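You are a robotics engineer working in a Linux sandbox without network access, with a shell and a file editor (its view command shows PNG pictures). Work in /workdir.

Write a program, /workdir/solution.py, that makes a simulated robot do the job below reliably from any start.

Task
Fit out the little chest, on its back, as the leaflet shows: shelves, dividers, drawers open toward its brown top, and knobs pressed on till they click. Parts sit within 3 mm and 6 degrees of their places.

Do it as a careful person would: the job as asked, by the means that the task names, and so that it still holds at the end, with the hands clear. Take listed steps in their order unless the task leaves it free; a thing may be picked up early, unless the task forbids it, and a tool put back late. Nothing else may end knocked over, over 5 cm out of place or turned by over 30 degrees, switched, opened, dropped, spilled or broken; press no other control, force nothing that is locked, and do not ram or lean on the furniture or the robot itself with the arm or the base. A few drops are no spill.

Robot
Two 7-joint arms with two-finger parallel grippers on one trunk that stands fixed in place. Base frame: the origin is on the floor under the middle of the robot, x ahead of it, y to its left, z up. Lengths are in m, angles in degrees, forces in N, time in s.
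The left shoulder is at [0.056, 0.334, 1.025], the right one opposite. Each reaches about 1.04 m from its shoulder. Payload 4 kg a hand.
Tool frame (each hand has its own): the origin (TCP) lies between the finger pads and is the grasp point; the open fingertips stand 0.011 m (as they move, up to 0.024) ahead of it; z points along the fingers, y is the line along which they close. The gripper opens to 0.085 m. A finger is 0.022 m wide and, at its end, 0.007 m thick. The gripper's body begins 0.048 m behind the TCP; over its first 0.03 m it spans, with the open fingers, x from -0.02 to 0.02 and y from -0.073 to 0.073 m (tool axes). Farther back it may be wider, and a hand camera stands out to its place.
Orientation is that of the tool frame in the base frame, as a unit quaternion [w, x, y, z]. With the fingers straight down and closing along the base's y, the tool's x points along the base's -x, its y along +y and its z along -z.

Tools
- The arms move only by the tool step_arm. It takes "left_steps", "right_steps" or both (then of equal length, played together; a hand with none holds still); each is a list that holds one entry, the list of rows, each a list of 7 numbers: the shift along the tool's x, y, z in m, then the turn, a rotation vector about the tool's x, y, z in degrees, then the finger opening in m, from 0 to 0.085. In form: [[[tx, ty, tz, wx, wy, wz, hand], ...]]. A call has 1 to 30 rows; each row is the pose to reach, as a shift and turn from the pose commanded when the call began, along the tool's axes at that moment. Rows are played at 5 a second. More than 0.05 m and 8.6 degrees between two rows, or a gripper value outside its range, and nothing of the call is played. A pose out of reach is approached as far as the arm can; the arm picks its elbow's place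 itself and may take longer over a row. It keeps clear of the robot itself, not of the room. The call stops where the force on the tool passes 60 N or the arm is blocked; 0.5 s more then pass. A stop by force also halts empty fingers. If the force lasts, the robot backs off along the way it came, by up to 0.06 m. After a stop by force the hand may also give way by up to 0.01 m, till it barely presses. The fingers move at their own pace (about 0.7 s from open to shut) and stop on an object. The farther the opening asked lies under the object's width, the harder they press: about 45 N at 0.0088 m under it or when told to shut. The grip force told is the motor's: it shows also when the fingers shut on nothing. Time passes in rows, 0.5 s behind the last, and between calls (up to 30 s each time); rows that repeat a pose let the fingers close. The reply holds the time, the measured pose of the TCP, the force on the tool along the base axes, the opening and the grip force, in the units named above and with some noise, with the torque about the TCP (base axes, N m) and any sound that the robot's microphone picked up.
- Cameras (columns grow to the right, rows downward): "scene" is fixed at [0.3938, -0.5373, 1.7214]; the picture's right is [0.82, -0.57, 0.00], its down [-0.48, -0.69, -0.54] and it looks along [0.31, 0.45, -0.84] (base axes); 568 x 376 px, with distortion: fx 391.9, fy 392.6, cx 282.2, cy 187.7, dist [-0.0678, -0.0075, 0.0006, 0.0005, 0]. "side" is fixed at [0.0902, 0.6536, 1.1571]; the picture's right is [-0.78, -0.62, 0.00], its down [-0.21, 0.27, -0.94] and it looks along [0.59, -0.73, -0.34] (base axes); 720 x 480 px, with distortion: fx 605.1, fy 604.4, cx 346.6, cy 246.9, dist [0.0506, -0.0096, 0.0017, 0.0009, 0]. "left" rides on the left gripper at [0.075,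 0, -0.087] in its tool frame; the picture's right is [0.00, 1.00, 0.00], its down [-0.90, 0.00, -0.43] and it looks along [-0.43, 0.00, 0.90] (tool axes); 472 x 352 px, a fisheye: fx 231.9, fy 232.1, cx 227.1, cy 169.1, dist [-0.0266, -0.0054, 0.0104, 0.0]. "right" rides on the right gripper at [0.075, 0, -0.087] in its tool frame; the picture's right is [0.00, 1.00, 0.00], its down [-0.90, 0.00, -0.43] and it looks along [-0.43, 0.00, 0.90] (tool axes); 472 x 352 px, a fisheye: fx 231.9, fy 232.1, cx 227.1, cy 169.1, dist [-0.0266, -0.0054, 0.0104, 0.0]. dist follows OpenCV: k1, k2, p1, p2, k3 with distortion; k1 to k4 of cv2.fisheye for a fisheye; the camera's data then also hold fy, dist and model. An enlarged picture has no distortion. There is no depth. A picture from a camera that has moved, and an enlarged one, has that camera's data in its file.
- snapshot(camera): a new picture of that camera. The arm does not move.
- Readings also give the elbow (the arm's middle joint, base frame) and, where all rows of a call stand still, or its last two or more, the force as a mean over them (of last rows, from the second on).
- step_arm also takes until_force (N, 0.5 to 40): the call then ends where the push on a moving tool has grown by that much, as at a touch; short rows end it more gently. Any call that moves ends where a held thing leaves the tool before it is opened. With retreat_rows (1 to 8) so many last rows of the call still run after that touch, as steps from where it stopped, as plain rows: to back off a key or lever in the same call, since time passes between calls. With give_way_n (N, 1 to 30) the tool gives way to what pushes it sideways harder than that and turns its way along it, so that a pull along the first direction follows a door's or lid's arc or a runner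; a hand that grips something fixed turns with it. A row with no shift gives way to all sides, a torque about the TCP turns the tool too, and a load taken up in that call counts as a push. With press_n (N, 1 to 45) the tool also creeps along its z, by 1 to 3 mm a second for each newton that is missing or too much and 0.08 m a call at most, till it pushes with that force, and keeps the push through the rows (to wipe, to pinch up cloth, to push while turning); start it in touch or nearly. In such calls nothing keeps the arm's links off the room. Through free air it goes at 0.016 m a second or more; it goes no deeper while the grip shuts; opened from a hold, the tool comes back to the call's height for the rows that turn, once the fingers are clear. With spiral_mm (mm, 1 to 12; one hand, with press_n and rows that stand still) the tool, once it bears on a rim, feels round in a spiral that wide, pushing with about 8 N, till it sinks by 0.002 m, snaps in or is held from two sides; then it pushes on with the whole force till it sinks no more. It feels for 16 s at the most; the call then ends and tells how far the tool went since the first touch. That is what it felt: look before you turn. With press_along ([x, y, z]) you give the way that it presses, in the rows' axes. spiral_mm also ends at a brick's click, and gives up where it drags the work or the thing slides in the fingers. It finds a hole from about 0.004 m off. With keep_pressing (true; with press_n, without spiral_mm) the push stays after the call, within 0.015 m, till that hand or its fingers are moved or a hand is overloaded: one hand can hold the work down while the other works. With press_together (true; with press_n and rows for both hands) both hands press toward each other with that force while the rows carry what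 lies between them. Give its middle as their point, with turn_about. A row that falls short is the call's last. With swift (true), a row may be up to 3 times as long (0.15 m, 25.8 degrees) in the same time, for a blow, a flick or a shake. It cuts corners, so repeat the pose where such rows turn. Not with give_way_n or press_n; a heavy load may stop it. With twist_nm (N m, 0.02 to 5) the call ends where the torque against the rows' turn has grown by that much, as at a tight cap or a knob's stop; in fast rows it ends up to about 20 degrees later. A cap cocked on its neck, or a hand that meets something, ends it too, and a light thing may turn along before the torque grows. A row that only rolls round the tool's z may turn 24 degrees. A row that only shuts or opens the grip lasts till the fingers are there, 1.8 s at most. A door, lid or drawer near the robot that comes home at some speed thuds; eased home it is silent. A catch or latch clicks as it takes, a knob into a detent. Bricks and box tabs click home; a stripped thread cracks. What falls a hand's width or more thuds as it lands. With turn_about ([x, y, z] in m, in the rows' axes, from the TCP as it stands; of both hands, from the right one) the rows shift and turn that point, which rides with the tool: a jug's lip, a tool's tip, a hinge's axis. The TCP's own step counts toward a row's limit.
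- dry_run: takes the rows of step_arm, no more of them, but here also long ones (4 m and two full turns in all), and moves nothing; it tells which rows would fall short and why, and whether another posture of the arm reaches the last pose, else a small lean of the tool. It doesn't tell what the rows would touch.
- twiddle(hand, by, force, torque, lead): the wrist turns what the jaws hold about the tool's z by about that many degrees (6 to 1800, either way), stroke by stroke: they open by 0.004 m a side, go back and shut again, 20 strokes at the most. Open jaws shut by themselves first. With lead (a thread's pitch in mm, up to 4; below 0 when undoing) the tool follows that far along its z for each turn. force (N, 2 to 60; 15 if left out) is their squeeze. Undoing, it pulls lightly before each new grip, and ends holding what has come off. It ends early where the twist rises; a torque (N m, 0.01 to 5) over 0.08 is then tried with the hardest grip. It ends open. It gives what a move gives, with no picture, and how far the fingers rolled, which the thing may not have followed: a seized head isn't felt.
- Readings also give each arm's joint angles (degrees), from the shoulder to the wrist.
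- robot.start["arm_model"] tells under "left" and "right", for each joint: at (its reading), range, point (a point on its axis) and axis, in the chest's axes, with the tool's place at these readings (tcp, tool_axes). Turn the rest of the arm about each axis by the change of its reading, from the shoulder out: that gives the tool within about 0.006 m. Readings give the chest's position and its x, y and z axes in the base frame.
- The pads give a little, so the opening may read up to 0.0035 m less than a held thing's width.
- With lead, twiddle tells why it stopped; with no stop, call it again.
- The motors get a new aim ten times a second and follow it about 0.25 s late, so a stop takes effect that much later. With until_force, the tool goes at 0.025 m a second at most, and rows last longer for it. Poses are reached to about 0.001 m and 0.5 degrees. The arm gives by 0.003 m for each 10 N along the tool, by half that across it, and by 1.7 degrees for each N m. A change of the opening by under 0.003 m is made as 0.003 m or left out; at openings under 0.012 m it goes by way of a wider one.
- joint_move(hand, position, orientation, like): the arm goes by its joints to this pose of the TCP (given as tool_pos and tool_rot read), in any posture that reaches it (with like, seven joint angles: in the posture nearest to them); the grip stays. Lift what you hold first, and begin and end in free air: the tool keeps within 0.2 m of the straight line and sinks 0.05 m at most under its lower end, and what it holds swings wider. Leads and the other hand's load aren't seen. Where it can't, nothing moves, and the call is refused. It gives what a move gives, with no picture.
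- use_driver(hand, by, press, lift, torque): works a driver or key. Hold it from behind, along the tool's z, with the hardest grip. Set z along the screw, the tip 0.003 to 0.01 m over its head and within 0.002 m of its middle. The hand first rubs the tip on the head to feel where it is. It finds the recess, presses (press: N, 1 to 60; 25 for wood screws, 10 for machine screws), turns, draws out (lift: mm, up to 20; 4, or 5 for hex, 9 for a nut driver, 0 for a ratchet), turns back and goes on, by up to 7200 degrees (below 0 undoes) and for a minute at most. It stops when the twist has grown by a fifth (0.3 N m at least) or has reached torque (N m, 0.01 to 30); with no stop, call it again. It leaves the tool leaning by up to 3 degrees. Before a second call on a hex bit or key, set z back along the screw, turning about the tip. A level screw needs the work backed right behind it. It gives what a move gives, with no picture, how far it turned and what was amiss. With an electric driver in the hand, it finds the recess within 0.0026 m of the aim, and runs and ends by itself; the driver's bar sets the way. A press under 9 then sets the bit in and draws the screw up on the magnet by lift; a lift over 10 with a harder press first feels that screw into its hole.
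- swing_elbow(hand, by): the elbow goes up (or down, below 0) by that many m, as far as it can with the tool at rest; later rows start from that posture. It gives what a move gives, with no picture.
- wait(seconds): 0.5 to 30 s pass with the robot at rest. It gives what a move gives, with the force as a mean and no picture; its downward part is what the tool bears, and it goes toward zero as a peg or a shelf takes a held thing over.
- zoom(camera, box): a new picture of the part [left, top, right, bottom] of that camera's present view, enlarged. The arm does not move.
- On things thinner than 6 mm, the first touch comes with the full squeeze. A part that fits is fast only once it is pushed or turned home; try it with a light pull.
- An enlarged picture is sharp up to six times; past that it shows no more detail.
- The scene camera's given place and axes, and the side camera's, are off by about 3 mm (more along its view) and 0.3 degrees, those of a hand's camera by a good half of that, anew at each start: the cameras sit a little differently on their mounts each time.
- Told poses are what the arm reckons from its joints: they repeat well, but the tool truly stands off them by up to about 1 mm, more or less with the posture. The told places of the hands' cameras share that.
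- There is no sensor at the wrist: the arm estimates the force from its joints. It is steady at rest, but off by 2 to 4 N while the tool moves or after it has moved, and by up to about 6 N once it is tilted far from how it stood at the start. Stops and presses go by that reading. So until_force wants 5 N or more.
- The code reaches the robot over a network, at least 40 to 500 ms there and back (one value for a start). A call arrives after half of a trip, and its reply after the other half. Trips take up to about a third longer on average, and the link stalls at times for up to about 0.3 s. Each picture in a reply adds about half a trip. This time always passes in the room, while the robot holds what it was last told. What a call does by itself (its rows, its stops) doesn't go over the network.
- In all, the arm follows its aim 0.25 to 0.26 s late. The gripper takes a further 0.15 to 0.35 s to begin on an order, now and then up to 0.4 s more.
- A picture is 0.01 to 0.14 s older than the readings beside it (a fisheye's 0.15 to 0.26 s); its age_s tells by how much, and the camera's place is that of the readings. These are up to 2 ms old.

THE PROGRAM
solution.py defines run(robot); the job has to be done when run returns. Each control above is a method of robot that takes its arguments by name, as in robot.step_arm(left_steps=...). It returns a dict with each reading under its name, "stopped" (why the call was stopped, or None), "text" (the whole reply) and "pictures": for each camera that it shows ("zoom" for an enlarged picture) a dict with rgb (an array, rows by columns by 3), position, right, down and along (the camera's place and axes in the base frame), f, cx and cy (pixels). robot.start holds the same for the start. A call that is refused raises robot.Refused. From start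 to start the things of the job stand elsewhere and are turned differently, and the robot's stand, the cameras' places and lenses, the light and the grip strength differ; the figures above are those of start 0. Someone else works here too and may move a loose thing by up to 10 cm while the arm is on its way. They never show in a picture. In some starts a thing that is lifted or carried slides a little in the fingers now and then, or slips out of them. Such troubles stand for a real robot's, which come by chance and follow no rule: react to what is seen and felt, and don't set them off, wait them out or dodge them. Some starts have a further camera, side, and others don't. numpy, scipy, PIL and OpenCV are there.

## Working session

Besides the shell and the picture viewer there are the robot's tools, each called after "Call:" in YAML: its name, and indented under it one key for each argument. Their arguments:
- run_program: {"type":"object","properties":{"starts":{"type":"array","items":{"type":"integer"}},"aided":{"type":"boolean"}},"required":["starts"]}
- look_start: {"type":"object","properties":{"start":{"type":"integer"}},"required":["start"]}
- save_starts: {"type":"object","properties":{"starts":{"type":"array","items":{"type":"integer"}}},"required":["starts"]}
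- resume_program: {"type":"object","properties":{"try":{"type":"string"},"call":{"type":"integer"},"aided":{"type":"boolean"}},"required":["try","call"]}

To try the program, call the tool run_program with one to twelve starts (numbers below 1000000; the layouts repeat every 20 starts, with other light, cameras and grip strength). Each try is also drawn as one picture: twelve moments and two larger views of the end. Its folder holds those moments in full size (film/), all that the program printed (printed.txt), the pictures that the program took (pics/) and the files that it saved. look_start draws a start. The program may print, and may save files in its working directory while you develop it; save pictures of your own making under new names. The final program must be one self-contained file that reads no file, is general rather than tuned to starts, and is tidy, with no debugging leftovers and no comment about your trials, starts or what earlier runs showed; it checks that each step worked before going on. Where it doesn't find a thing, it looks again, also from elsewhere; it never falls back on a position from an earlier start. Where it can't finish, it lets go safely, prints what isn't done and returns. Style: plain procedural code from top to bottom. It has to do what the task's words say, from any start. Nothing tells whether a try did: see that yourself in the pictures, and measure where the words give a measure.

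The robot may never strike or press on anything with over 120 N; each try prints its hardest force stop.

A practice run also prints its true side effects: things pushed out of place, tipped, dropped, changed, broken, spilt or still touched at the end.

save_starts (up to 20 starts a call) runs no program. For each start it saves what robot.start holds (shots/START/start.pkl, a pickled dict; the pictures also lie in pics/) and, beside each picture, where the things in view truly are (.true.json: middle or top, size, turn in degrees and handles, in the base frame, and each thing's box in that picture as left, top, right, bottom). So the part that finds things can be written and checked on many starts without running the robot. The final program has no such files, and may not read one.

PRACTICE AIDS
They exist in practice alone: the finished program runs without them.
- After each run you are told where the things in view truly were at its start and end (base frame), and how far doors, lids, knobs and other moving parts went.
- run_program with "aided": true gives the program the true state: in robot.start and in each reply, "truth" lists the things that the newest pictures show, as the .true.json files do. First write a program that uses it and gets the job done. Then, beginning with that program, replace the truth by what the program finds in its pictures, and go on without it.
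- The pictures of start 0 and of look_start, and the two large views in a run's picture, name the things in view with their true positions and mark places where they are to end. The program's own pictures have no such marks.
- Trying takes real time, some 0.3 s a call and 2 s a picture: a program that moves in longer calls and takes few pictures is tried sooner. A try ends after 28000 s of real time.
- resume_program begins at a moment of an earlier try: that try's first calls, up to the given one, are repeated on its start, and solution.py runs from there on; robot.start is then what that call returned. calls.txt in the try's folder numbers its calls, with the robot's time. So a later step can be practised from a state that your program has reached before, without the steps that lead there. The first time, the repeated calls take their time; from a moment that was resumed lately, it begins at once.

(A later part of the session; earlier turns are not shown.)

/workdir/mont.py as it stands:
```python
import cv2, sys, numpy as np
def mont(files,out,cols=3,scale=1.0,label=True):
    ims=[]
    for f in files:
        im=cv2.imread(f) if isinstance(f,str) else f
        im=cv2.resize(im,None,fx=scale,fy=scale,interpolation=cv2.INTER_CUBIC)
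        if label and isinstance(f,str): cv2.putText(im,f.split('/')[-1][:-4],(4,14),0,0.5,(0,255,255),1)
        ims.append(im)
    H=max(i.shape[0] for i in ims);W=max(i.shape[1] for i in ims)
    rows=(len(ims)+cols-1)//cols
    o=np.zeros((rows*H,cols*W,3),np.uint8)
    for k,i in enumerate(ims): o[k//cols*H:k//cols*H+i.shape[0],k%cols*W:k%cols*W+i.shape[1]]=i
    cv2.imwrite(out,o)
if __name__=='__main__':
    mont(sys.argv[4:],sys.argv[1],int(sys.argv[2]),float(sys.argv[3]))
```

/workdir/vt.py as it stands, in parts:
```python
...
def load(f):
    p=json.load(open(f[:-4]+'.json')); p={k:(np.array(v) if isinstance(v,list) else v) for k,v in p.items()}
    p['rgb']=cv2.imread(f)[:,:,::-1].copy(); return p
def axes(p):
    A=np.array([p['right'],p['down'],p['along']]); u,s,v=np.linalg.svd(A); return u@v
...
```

View /workdir/v/a.png

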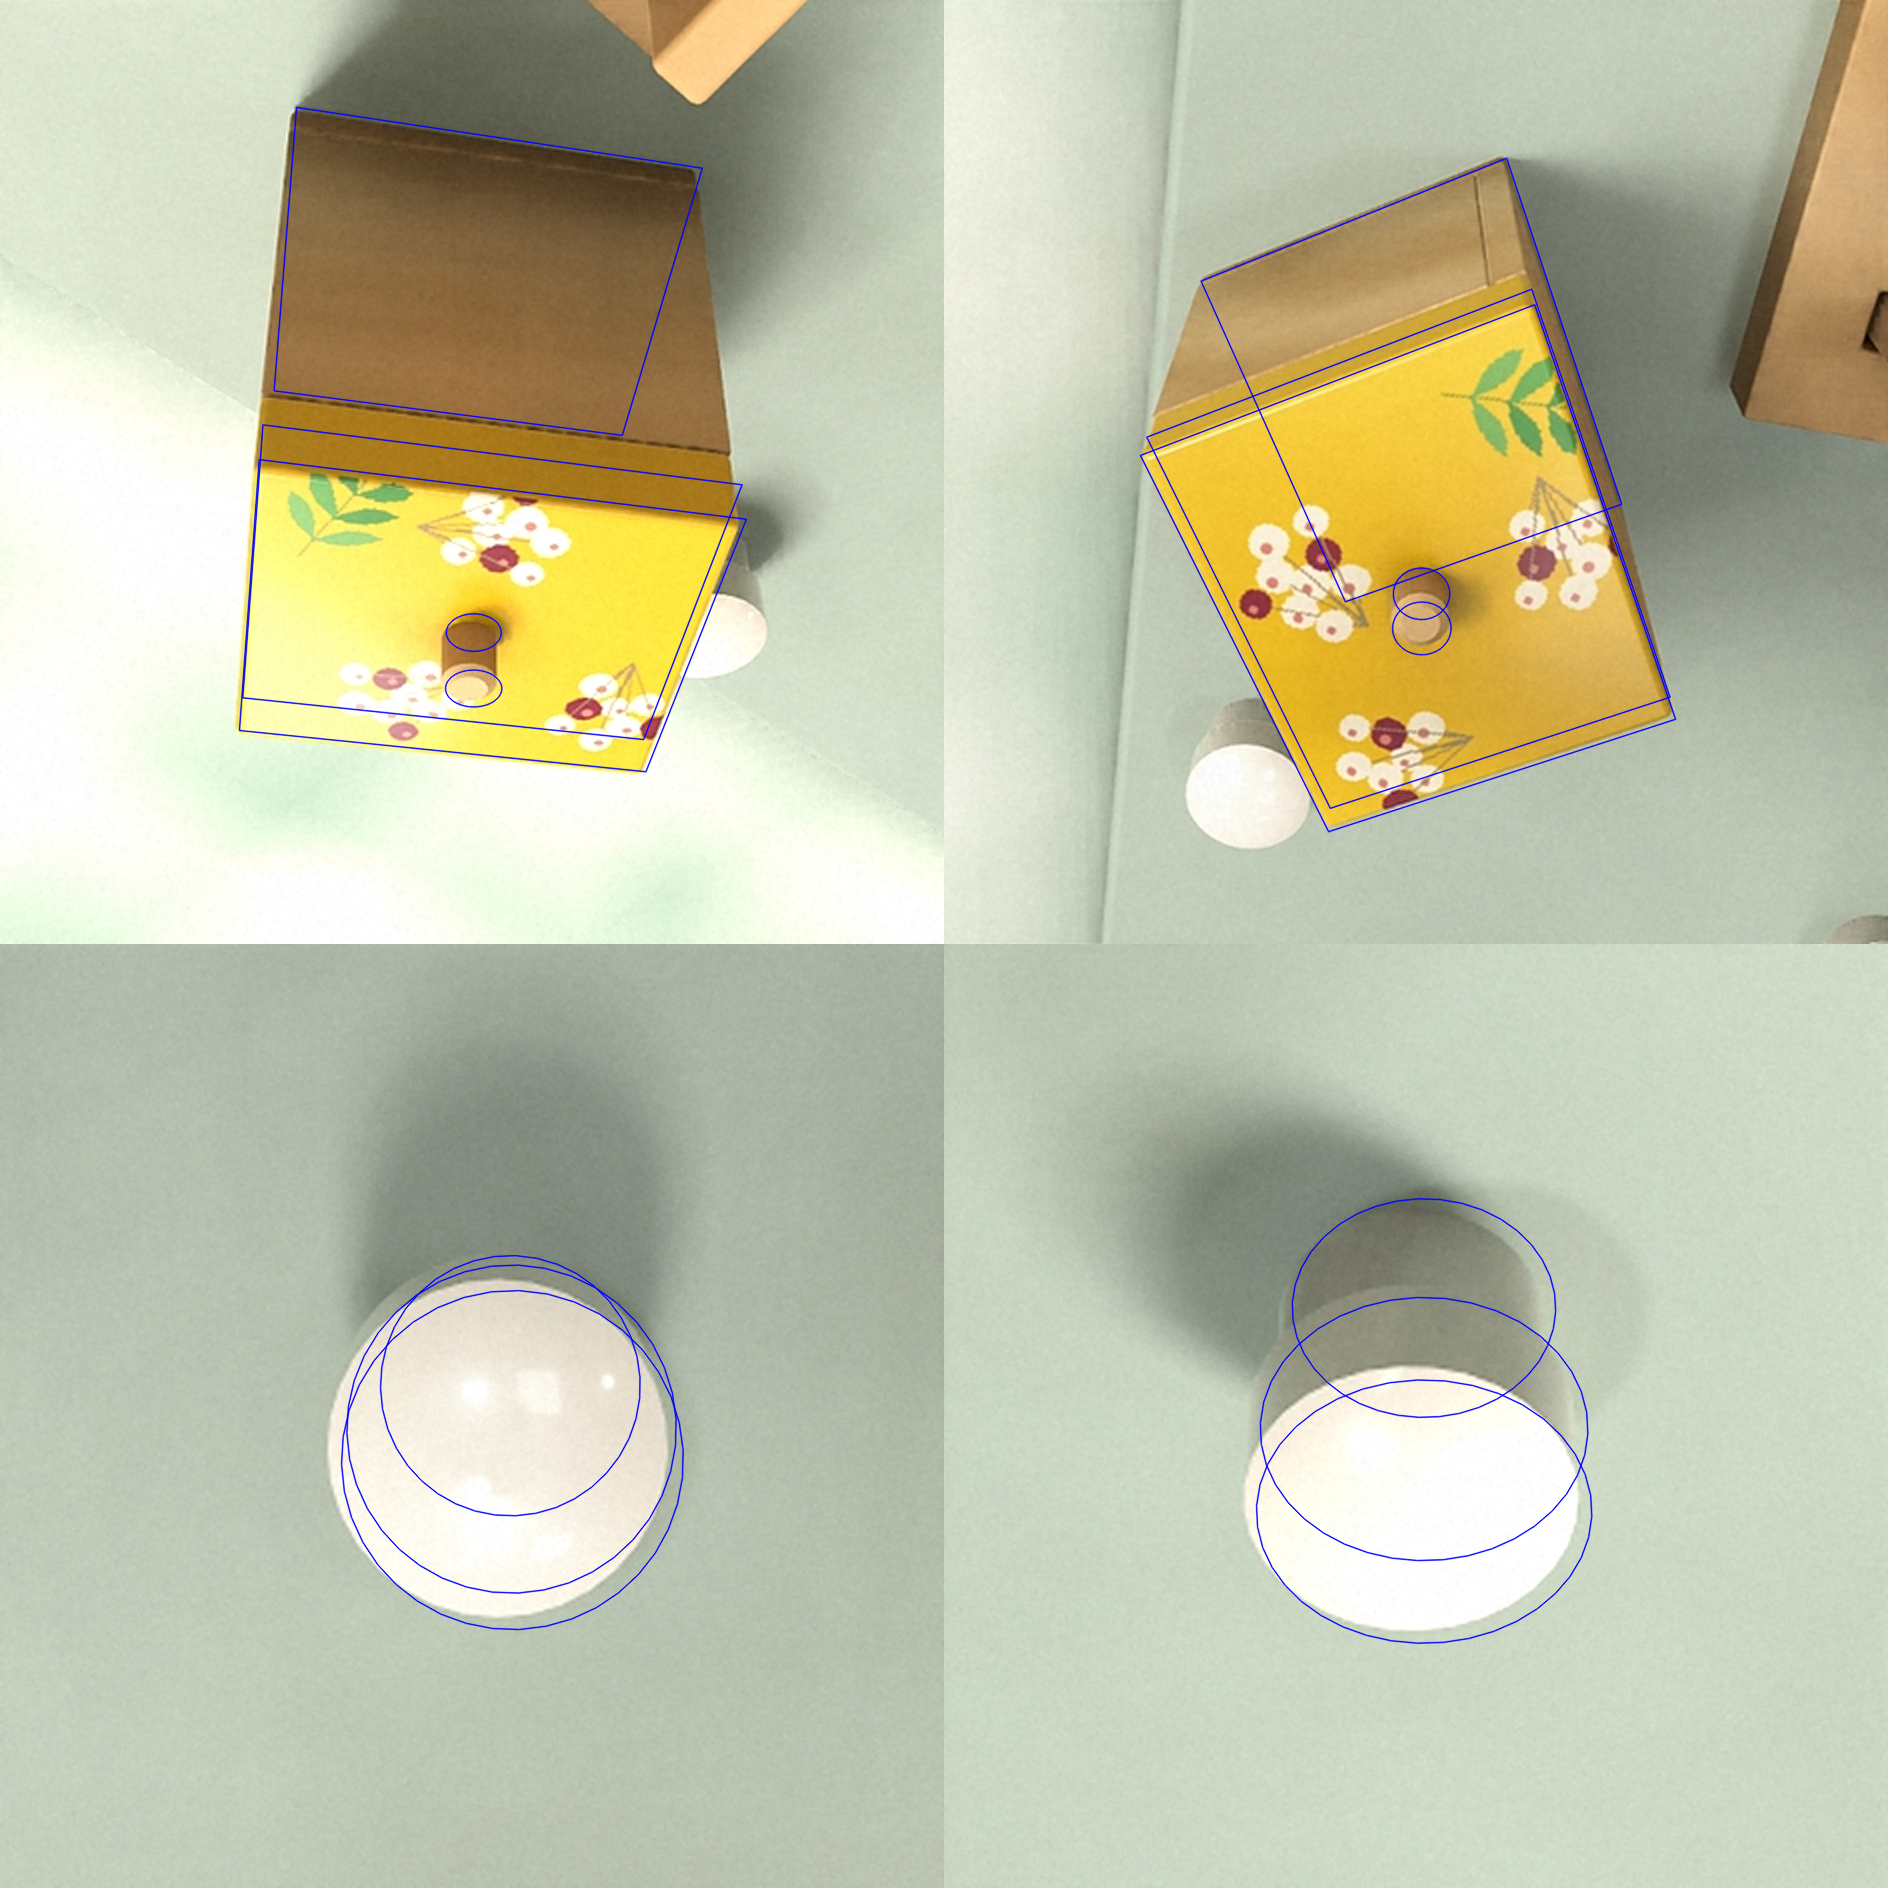

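```bash
cd /workdir; python3 - <<'E'
from vt import *
import pickle
from mont import mont
np.set_printoptions(suppress=True,linewidth=200)
for i in range(0,20,2):
    d=pickle.load(open(f'shots/{i}/start.pkl','rb'))
    s=''
    for h in('left','right'):
        p=d['pictures'][h];q=d[h+'_tool_rot'];R=Rot.from_quat([*q[1:],q[0]]).as_matrix()
        A=axes(p)@R
        M=np.array([[0,1,0],[-.9023,0,-.4311],[-.4311,0,.9023]])
        s+=f"{np.round((p['position']-d[h+'_tool_pos'])@R*1000,1)} {np.round(Rot.from_matrix(A@M.T).as_rotvec()*1000,1)} f{p['f']} {p['cx']} {p['cy']} {p['rgb'].shape[:2]} {p.get('model')[:3]} | "
    print(i,s,d['pictures']['scene']['rgb'].shape[:2])
mont([f'shots/{i}/pics/000_right.png' for i in range(20)],'v/a.png',4,1.0)
E
```

```text
0 [ 75.5  -0.  -87.2] [-0.3  0.1  0.3] f231.9 227.1 169.1 (352, 472) fis | [ 73.9  -0.8 -87. ] [0.1 0.4 0.3] f231.9 227.1 169.1 (352, 472) fis |  (376, 568)
2 [ 75.2   0.2 -87.4] [-2.4  0.9 -0.4] f231.9 227.1 169.1 (352, 472) fis | [ 74.5  -1.5 -87.1] [-1.9  1.1 -0.8] f231.9 227.1 169.1 (352, 472) fis |  (376, 568)
4 [ 75.7   0.4 -87.3] [-1.7  0.   1.1] f231.9 227.1 169.1 (352, 472) fis | [ 74.7  -1.3 -86.9] [-1.9  0.1 -0.1] f231.9 227.1 169.1 (352, 472) fis |  (376, 568)
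6 [ 74.8  -0.1 -87.3] [ 0.4 -0.4 -2.2] f231.9 227.1 169.1 (352, 472) fis | [ 76.    0.  -87.3] [ 0.4  0.1 -1.7] f231.9 227.1 169.1 (352, 472) fis |  (376, 568)
8 [ 75.4  -0.5 -87.4] [-1.1 -0.2  0.8] f231.9 227.1 169.1 (352, 472) fis | [ 73.7   1.  -86.8] [-1. -0.  1.] f231.9 227.1 169.1 (352, 472) fis |  (376, 568)
10 [ 75.6  -0.2 -87.4] [0.2 1.7 0.2] f231.9 227.1 169.1 (352, 472) fis | [ 73.3   0.2 -87.1] [-0.2  1.2 -0.6] f231.9 227.1 169.1 (352, 472) fis |  (376, 568)
12 [ 75.3   0.3 -87.1] [ 0.1 -1.   1.6] f231.9 227.1 169.1 (352, 472) fis | [ 75.1  -1.2 -86.7] [1.1 0.5 2.7] f231.9 227.1 169.1 (352, 472) fis |  (376, 568)
14 [ 75.7   0.5 -87.1] [-0.9 -0.6  1. ] f231.9 227.1 169.1 (352, 472) fis | [ 75.   -1.8 -86.9] [-0.9 -0.2 -0. ] f231.9 227.1 169.1 (352, 472) fis |  (376, 568)
16 [ 75.3  -0.2 -87.2] [-2.4  1.4  0.4] f231.9 227.1 169.1 (352, 472) fis | [ 73.7   0.3 -86.8] [-2.2  0.6 -0.3] f231.9 227.1 169.1 (352, 472) fis |  (376, 568)
18 [ 75.3  -0.5 -87.1] [ 0.4  0.6 -0.4] f231.9 227.1 169.1 (352, 472) fis | [ 74.7   0.8 -87.2] [-0.7  0.9 -0.8] f231.9 227.1 169.1 (352, 472) fis |  (376, 568)
```

View /workdir/v/a.png

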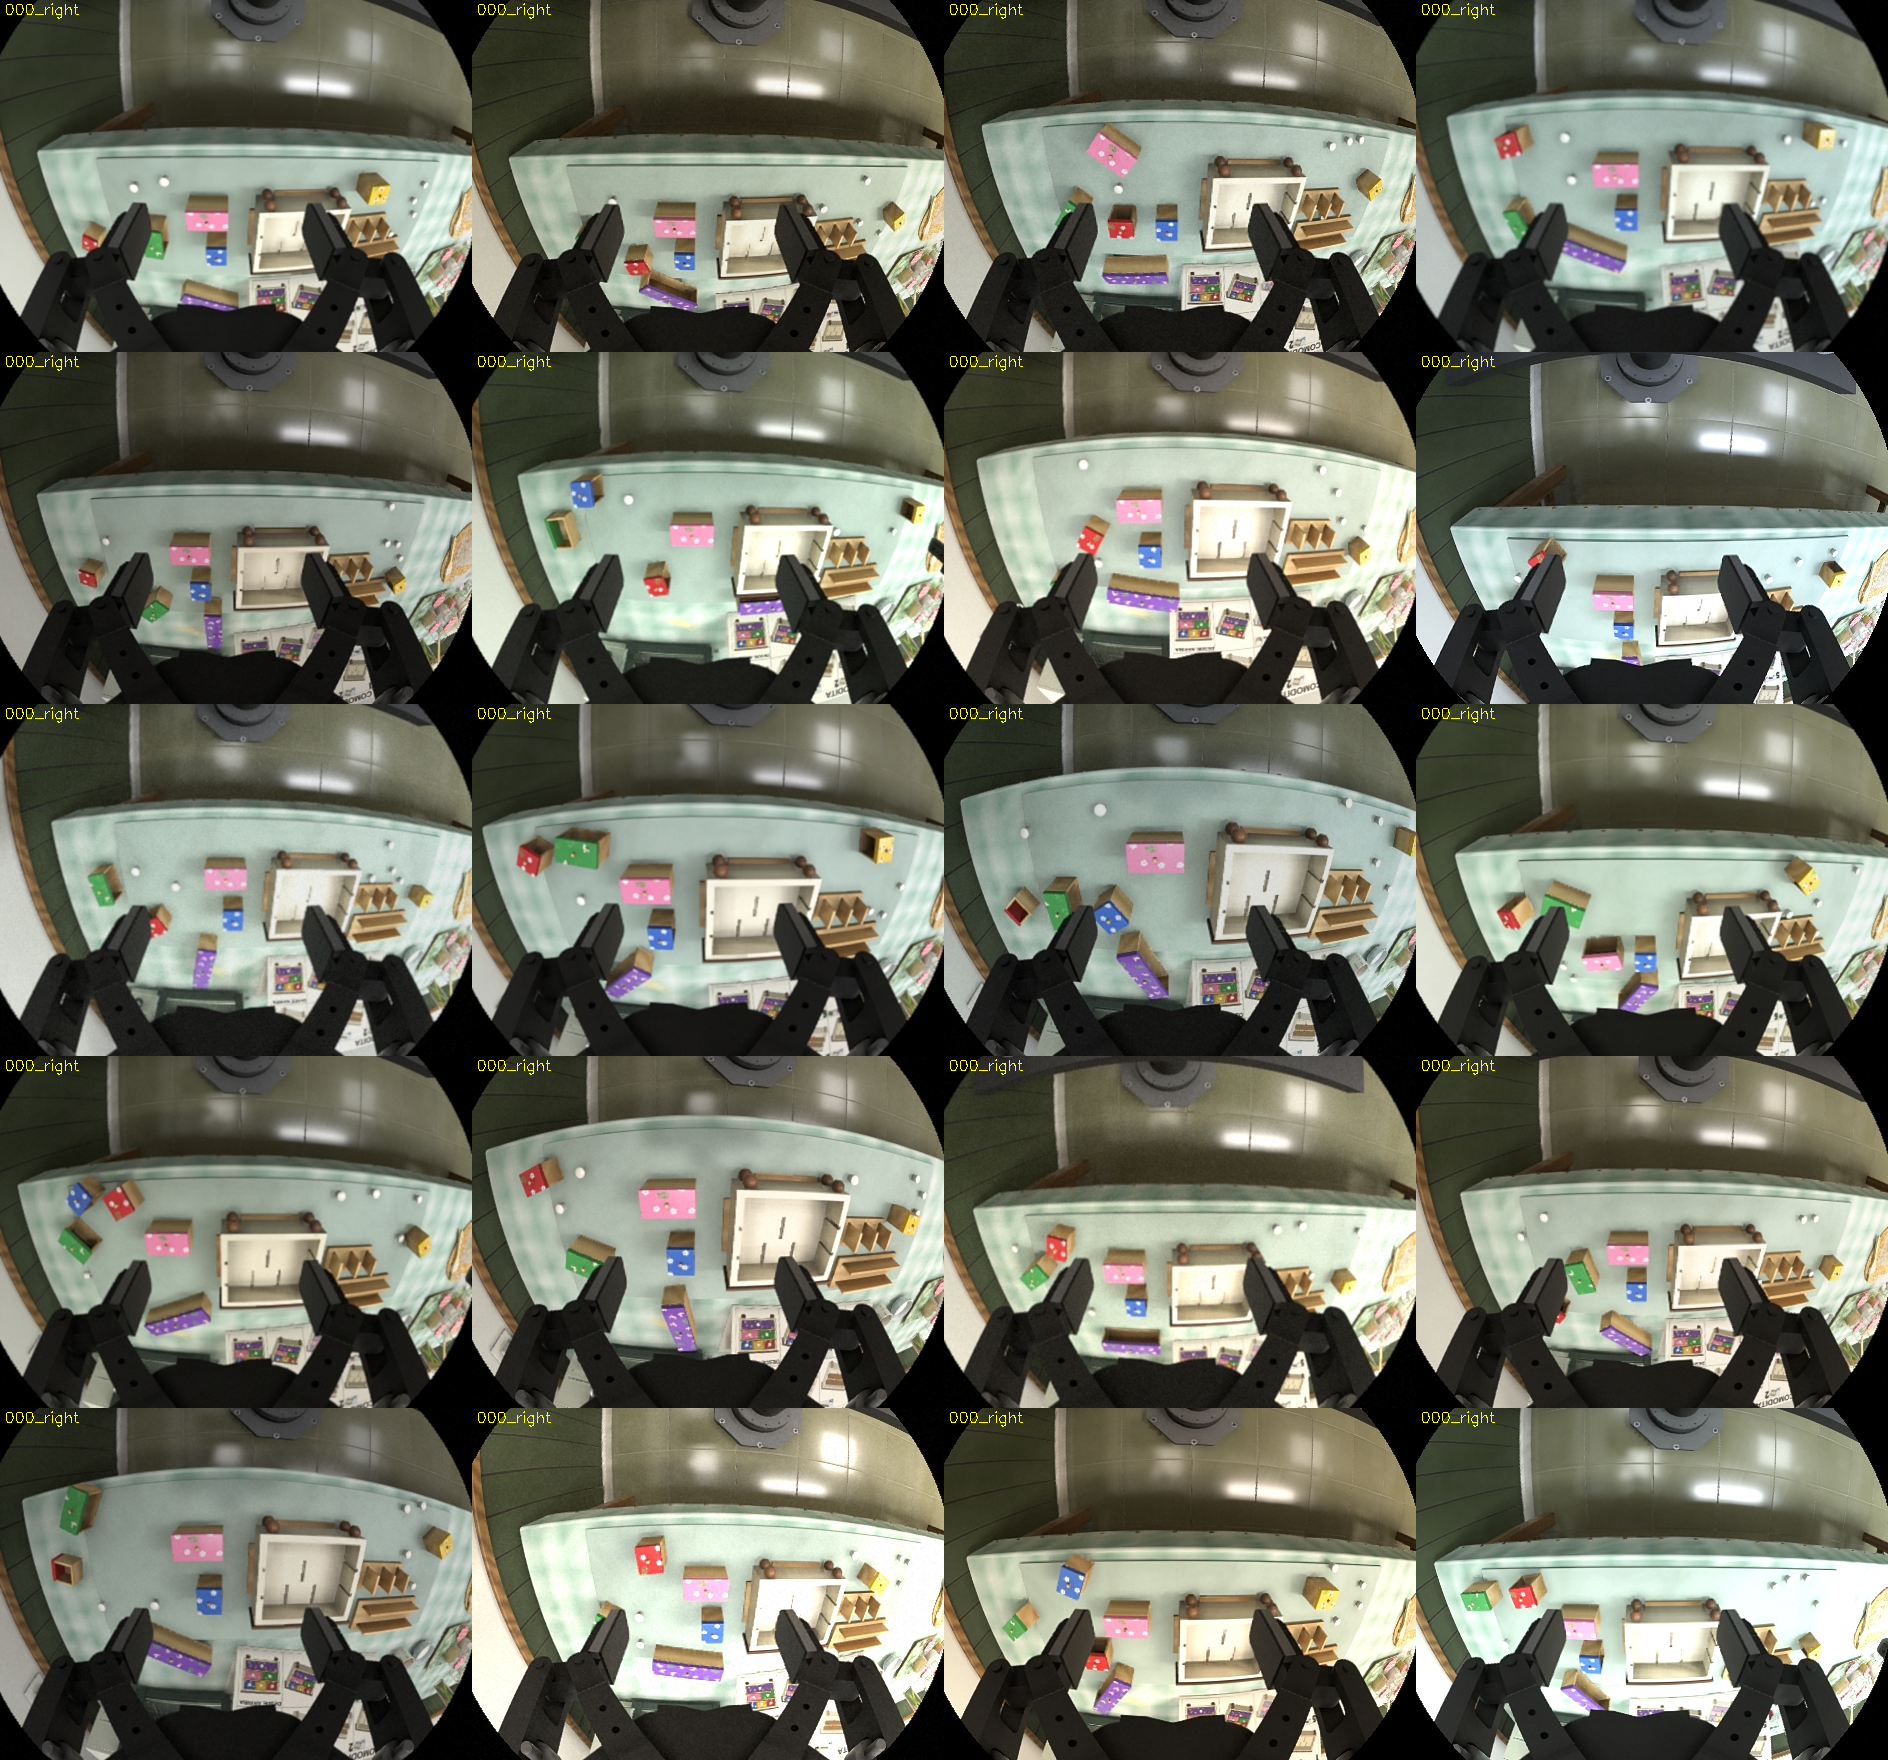

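```bash
cd /workdir; cat > base1.py <<'E'
import numpy as np, cv2, pickle, time
from scipy.spatial.transform import Rotation as Rot
np.set_printoptions(suppress=True,linewidth=200)
def rv(v): return Rot.from_rotvec(v).as_matrix()
def Rz(a): return rv([0,0,np.radians(a)])
def Ry(a): return rv([0,np.radians(a),0])
def Rx(a): return rv([np.radians(a),0,0])
D=np.diag([-1.,1,-1])
G={'cmd':{},'w':{'left':0.085,'right':0.085}}
def init(robot):
    G['robot']=robot;G['r']=robot.start
    for h in('left','right'): G['cmd'][h]=pose(h); G['w'][h]=min(0.085,robot.start[h+'_grip_width'])
def pose(h):
    r=G['r']; q = r[h+'_tool_rot']
    return np.array(r[h+'_tool_pos']), Rot.from_quat([q[1],q[2],q[3],q[0]]).as_matrix()
def go(h,p=None,R=None,w=None,step=0.04,hold=0,tag='',dz=0,**kw):
    p0,R0=G['cmd'][h]
    p=np.array(p0 if p is None else p)+[0,0,dz]; R=R0 if R is None else R
    if w is not None: G['w'][h]=w
    d=R0.T@(p-p0); v=Rot.from_matrix(R0.T@R).as_rotvec(degrees=True)
    n=min(30-hold,int(max(np.linalg.norm(d)/step,np.linalg.norm(v)/8))+1)
    rows=[list(d*k/n)+list(v*k/n)+[G['w'][h]] for k in list(range(1,n+1))+[n]*hold]
    G['r']=r=G['robot'].step_arm(**{h+'_steps':[rows]},**kw)
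    p1,R1=pose(h)
    G['cmd'][h]=(p1,R1) if r['stopped'] or 'press_n' in kw else (p,R)
    extra=[l for l in r['text'].split('\n') if not l.startswith(('left_','right_','time','chest','left joints','right joints'))]
    print(tag,h[0],r['time'],'z',round(p1[2],4),'err',np.round((p1-p)*1000,1),np.round(Rot.from_matrix(R1@R.T).as_rotvec(degrees=True),2),'F',r[h+'_force'],r[h+'_grip_width'],r[h+'_grip_force'],extra or '')
    return r
CAMP=np.array([0.075,0,-0.087])
def pix(h,P):
    p,R=pose(h); c=p+R@CAMP
    A=np.array([[0,1,0],[-.9023,0,-.4311],[-.4311,0,.9023]])@R.T
    X=(np.array(P)-c)@A.T; r=np.hypot(X[0],X[1]); th=np.arctan2(r,X[2])
    k=G['robot'].start['pictures'][h]
    return np.array([k['cx'],k['cy']])+k['f']*th*X[:2]/r, np.linalg.norm(X)
def zoom(h,P,rad):
    u,d=pix(h,P); s=232*rad/d
    box=[int(max(0,u[0]-s)),int(max(0,u[1]-s)),int(min(471,u[0]+s)),int(min(351,u[1]+s))]
    return G['robot'].zoom(camera=h,box=box)
def tip(w): return 0.011+np.sqrt(.05715**2-(w/2-.0054)**2)-.0435
def settle(h,p,R,tol=0.00025):
    p=np.array(p)
    for k in range(5):
        go(h,p,R,hold=2,tag='settle')
        if np.linalg.norm((pose(h)[0]-p)[:2])<tol: break
        go(h,p+[0,0,0.002],R)
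E
cat base1.py > solution.py; cat >> solution.py <<'E'
def run(robot):
    init(robot)
    C=np.array([0.5807,0.0001,0.830]); h='left'
    go('right',[0.45,-0.3,1.05],D)
    def board(src,dst,R,Rd,depth=0.014,drop=0.05):
        src=np.array(src)
        off=-R[:,2]*tip(0.006)+[0,0,-depth]
        go(h,src+off+[0,0,0.08],R,w=0.025); go(h,src+off,R,step=0.02,hold=1,tag='down'); go(h,w=0,tag='shut')
        go(h,dz=0.015,step=0.004,tag='pull');go(h,dz=0.065,step=0.02,tag='lift')
        robot.snapshot(camera=h)
        off=-Rd[:,2]*tip(0.006)+[0,0,-depth]
        p=np.array(dst)+off
        go(h,p+[0,0,0.07],Rd)
        settle(h,p+[0,0,drop+0.002],Rd)
        zoom(h,np.array(dst)+[0,0,0.01],0.09)
        go(h,p+[0,0,drop-0.003],step=0.002,hold=2,tag='probe')
        if pose(h)[0][2]-G['cmd'][h][0][2]>0.0015:
            go(h,hold=1,press_n=10,spiral_mm=3,press_along=list(Rd.T@[0,0,-1]),tag='spiral')
        q=G['cmd'][h][0].copy();q[2]=p[2]-0.003
        go(h,q,step=0.004,until_force=12,tag='in')
        go(h,w=0.02,tag='open'); go(h,dz=0.07,step=0.02)
    R=Rz(90)@D
    go(h,[0.55,0.25,1.0],R)
    board([0.665,0.245,0.819],C+[-0.0245,0,0],R,R)
    board([0.715,0.245,0.819],C+[0.0245,0,0],Ry(-9)@R,R)
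    R=Rz(180)@D@Ry(10)
    go(h,[0.58,0.15,0.95],Rz(170)@D)
    board([0.59,0.145,0.825],C+[0,0,0],R,R,drop=0.006)
    board([0.59,0.19,0.825],C+[0.049,0.028,0],R,R,drop=0.006)
    board([0.59,0.235,0.825],C+[0.049,-0.028,0],R,R,drop=0.006)
    zoom(h,C,0.1)
    # yellow by its sides
    def drawer(h,src,yaw,dst,ty,width,tilt=0,depth=0.012):
        R=Rz(ty)@D@Ry(tilt); src=np.array(src)
        off=-R[:,2]*tip(width)+[0,0,-depth]
        go(h,src+off+[0,0,0.08],R,w=min(0.085,width+0.016)); go(h,src+off,R,step=0.02,hold=1,tag='down'); go(h,w=0,tag='shut')
        go(h,dz=0.09,step=0.02,tag='lift')
        robot.snapshot(camera=h)
        Rd=Rz(-90-yaw)@R; off=-Rd[:,2]*tip(width)+[0,0,-depth]; p=np.array(dst)+off
        go(h,p+[0,0,0.075],Rd)
        settle(h,p+[0,0,0.052],Rd)
        zoom(h,np.array(dst)+[0,0,0.01],0.07)
        go(h,p+[0,0,0.047],step=0.002,hold=2,tag='probe')
        if pose(h)[0][2]-G['cmd'][h][0][2]>0.0015:
            go(h,hold=1,press_n=10,spiral_mm=3,press_along=list(Rd.T@[0,0,-1]),tag='spiral')
        q=G['cmd'][h][0].copy();q[2]=p[2]+depth+0.004
        go(h,q,step=0.004,until_force=12,tag='in')
        go(h,w=min(0.085,width+0.01),tag='open'); go(h,dz=0.07,step=0.02)
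        zoom(h,C,0.1)
    go(h,[0.6,0.3,0.95],Rz(250)@D)
    drawer(h,[0.642,0.384,0.829],31,C+[0.049,0,0.01],301,0.049)
    h='right'
    go('left',[0.5,0.3,1.0],Rz(100)@D)
    go(h,[0.55,-0.2,1.0],Rz(-90)@D)
    drawer(h,[0.615,-0.17,0.829],0,C+[0.049,-0.056,0.01],-90,0.049)
    go(h,[0.45,-0.3,1.0],Rz(-100)@D)
    h='left'
    R=Rz(100)@D; src=np.array([0.4885,0.249,0.787]); off=-R[:,2]*tip(0.018)+[0,0,-0.012]
    go(h,src+off+[0,0,0.06],R,w=0.035); go(h,src+off,R,step=0.02,hold=1,tag='down'); go(h,w=0,tag='shut')
    go(h,dz=0.1,step=0.02); zoom(h,pose(h)[0]+[0,0,-0.02],0.03)
    p=C+[0.049,0,0.028]+off
    go(h,p+[0,0,0.03],R); settle(h,p+[0,0,0.011],R); zoom(h,C+[0.049,0,0.02],0.035)
    for k in range(9): go(h,dz=-0.002,hold=2,tag='press')
    go(h,w=0.03,tag='open'); go(h,dz=0.05,step=0.02); zoom(h,C+[0.049,0,0.02],0.05)
E
```

```text
(no output)
```

Call:
run_program:
  starts: [6]

```text
start 6: the program ran to its end; ended at 243 s after 181 calls; force stops 0; side effects: none; picture: runs/005_start6/film.png
truly, at the start (base frame, m): chest shelf middle [0.665, 0.245, 0.794], turned -90.0 degrees; chest shelf middle [0.715, 0.245, 0.794], turned -90.0 degrees; chest divider middle [0.59, 0.235, 0.797], turned -90.0 degrees; chest divider middle [0.59, 0.19, 0.797], turned -90.0 degrees; chest divider middle [0.59, 0.145, 0.797], turned -90.0 degrees; red little drawer middle [0.582, -0.285, 0.803], turned -32.0 degrees; yellow little drawer middle [0.642, 0.384, 0.803], turned 31.0 degrees; blue little drawer middle [0.615, -0.17, 0.803], turned 0.0 degrees; green little drawer middle [0.705, -0.37, 0.803], turned -67.0 degrees; pink little drawer middle [0.52, -0.185, 0.803], turned -90.0 degrees; purple little drawer middle [0.735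, -0.193, 0.803], turned -100.0 degrees; drawer knob middle [0.443, -0.293, 0.778], turned -106.0 degrees; drawer knob middle [0.665, -0.293, 0.778], turned -63.0 degrees; drawer knob middle [0.489, 0.249, 0.778], turned 112.0 degrees; drawer knob middle [0.584, 0.399, 0.778], turned -48.0 degrees; drawer knob middle [0.561, 0.293, 0.778], turned -96.0 degrees
truly, at the end (base frame, m): chest shelf middle [0.556, -0.001, 0.806], turned -90.0 degrees; chest shelf middle [0.605, -0.001, 0.806], turned -90.0 degrees; chest divider middle [0.63, -0.053, 0.784], turned 2.0 degrees; chest divider middle [0.629, 0.014, 0.784], turned -30.0 degrees; chest divider middle [0.581, 0.004, 0.803], turned -90.0 degrees; red little drawer middle [0.582, -0.285, 0.803], turned -32.0 degrees; yellow little drawer middle [0.637, 0.001, 0.847], turned -90.0 degrees; blue little drawer middle [0.63, -0.057, 0.821], turned -90.0 degrees; green little drawer middle [0.705, -0.37, 0.803], turned -67.0 degrees; pink little drawer middle [0.52, -0.185, 0.803], turned -90.0 degrees; purple little drawer middle [0.735, -0.193, 0.803], turned -100.0 degrees; drawer knob middle [0.443, -0.293, 0.778], turned -106.0 degrees; drawer knob middle [0.665, -0.293, 0.778], turned -63.0 degrees; drawer knob middle [0.558, 0.003, 0.841], turned 56.0 degrees; drawer knob middle [0.584, 0.399, 0.778], turned -48.0 degrees; drawer knob middle [0.561, 0.293, 0.778], turned -96.0 degrees
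0.1 
 l 212.7 z 0.8576 err [-0.9  5.4 -1.9] [ 0.56  1.02 -0.59] F [-1.1, 1.8, -0.9] 0.0348 0.1 
down l 214.2 z 0.7969 err [-1.3  5.7 -2.6] [ 0.56  1.03 -0.51] F [-1.0, 2.6, -0.8] 0.0348 0.1 
shut l 215.4 z 0.798 err [-1.6  5.8 -1.5] [ 0.56  1.03 -0.51] F [-0.8, 2.4, -0.9] 0.0177 22.9 
 l 217.0 z 0.8978 err [-0.1  5.4 -1.7] [ 0.56  1.02 -0.59] F [-2.1, 1.5, 0.2] 0.0177 22.8 
 l 219.2 z 0.8979 err [-3.3  2.8 -2.6] [ 0.65  0.95 -0.51] F [-6.0, 4.2, 6.3] 0.0177 22.7 
settle l 220.4 z 0.8963 err [-3.2  1.6 14.8] [-0.09  0.07 -0.59] F [-12.8, 8.4, 27.9] 0.0177 22.3 
 l 221.2 z 0.8963 err [-3.1  1.6 12.8] [-0.01  0.16 -0.59] F [-12.1, 8.0, 25.8] 0.0177 22.7 
settle l 222.3 z 0.8963 err [-3.1  1.5 14.8] [-0.01  0.16 -0.59] F [-13.3, 8.6, 28.3] 0.0177 22.4 
 l 223.1 z 0.8963 err [-3.1  1.5 12.8] [-0.01  0.16 -0.59] F [-12.2, 8.0, 25.7] 0.0177 22.8 
settle l 224.3 z 0.8963 err [-3.1  1.5 14.8] [-0.09  0.07 -0.59] F [-13.3, 8.6, 28.3] 0.0177 23.1 
 l 225.0 z 0.8963 err [-3.1  1.4 12.8] [-0.01  0.16 -0.59] F [-12.3, 8.0, 25.7] 0.0177 23.2 
settle l 226.2 z 0.8962 err [-3.1  1.4 14.7] [-0.09  0.07 -0.59] F [-13.3, 8.7, 28.4] 0.0177 22.9 
 l 227.0 z 0.8963 err [-3.   1.4 12.8] [-0.01  0.16 -0.59] F [-12.2, 7.9, 25.7] 0.0177 23.0 
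settle l 228.1 z 0.8962 err [-3.   1.4 14.7] [-0.09  0.07 -0.59] F [-13.2, 8.6, 28.2] 0.0177 23.1 
 l 228.9 z 0.8963 err [-3.   1.3 12.8] [-0.01  0.16 -0.59] F [-12.3, 8.0, 25.7] 0.0177 23.3 
press l 230.2 z 0.8962 err [-3.   1.3 14.7] [-0.09  0.07 -0.59] F [-13.3, 8.6, 28.2] 0.0177 22.5 
press l 231.3 z 0.8962 err [-3.   1.3 16.7] [-0.09  0.07 -0.59] F [-14.5, 9.3, 30.9] 0.0177 22.9 
press l 232.5 z 0.8961 err [-2.9  1.2 18.6] [ 0.    0.   -0.76] F [-15.7, 10.3, 33.4] 0.0177 22.7 
press l 233.7 z 0.8961 err [-2.8  1.3 20.6] [-0.22 -0.26 -0.67] F [-16.4, 9.8, 35.4] 0.0177 22.5 
press l 234.8 z 0.8959 err [-3.1  1.2 22.4] [-0.37 -0.44 -0.67] F [-15.8, 9.7, 37.3] 0.0177 22.9 
press l 236.0 z 0.8959 err [-2.8  1.2 24.4] [-0.29 -0.35 -0.67] F [-17.3, 10.1, 39.0] 0.0177 22.5 
press l 237.2 z 0.8958 err [-3.1  1.2 26.3] [-0.35 -0.6  -0.67] F [-17.5, 10.3, 41.2] 0.0177 22.9 
press l 238.3 z 0.8957 err [-2.6  1.2 28.2] [-0.43 -0.69 -0.67] F [-18.9, 11.1, 44.0] 0.0177 22.4 
press l 239.5 z 0.8956 err [-2.6  1.2 30.1] [-0.5  -0.78 -0.67] F [-19.5, 11.9, 46.2] 0.0177 22.7 
open l 241.8 z 0.8984 err [-2.5  0.1 32.9] [-0.65 -0.95 -0.76] F [-3.5, 0.8, 1.4] 0.0304 0.0 
 l 243.0 z 0.9082 err [-1.8  3.5 -7.3] [ 0.72  1.04 -0.51] F [-1.6, 1.7, -1.0] 0.0304 0.0
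```

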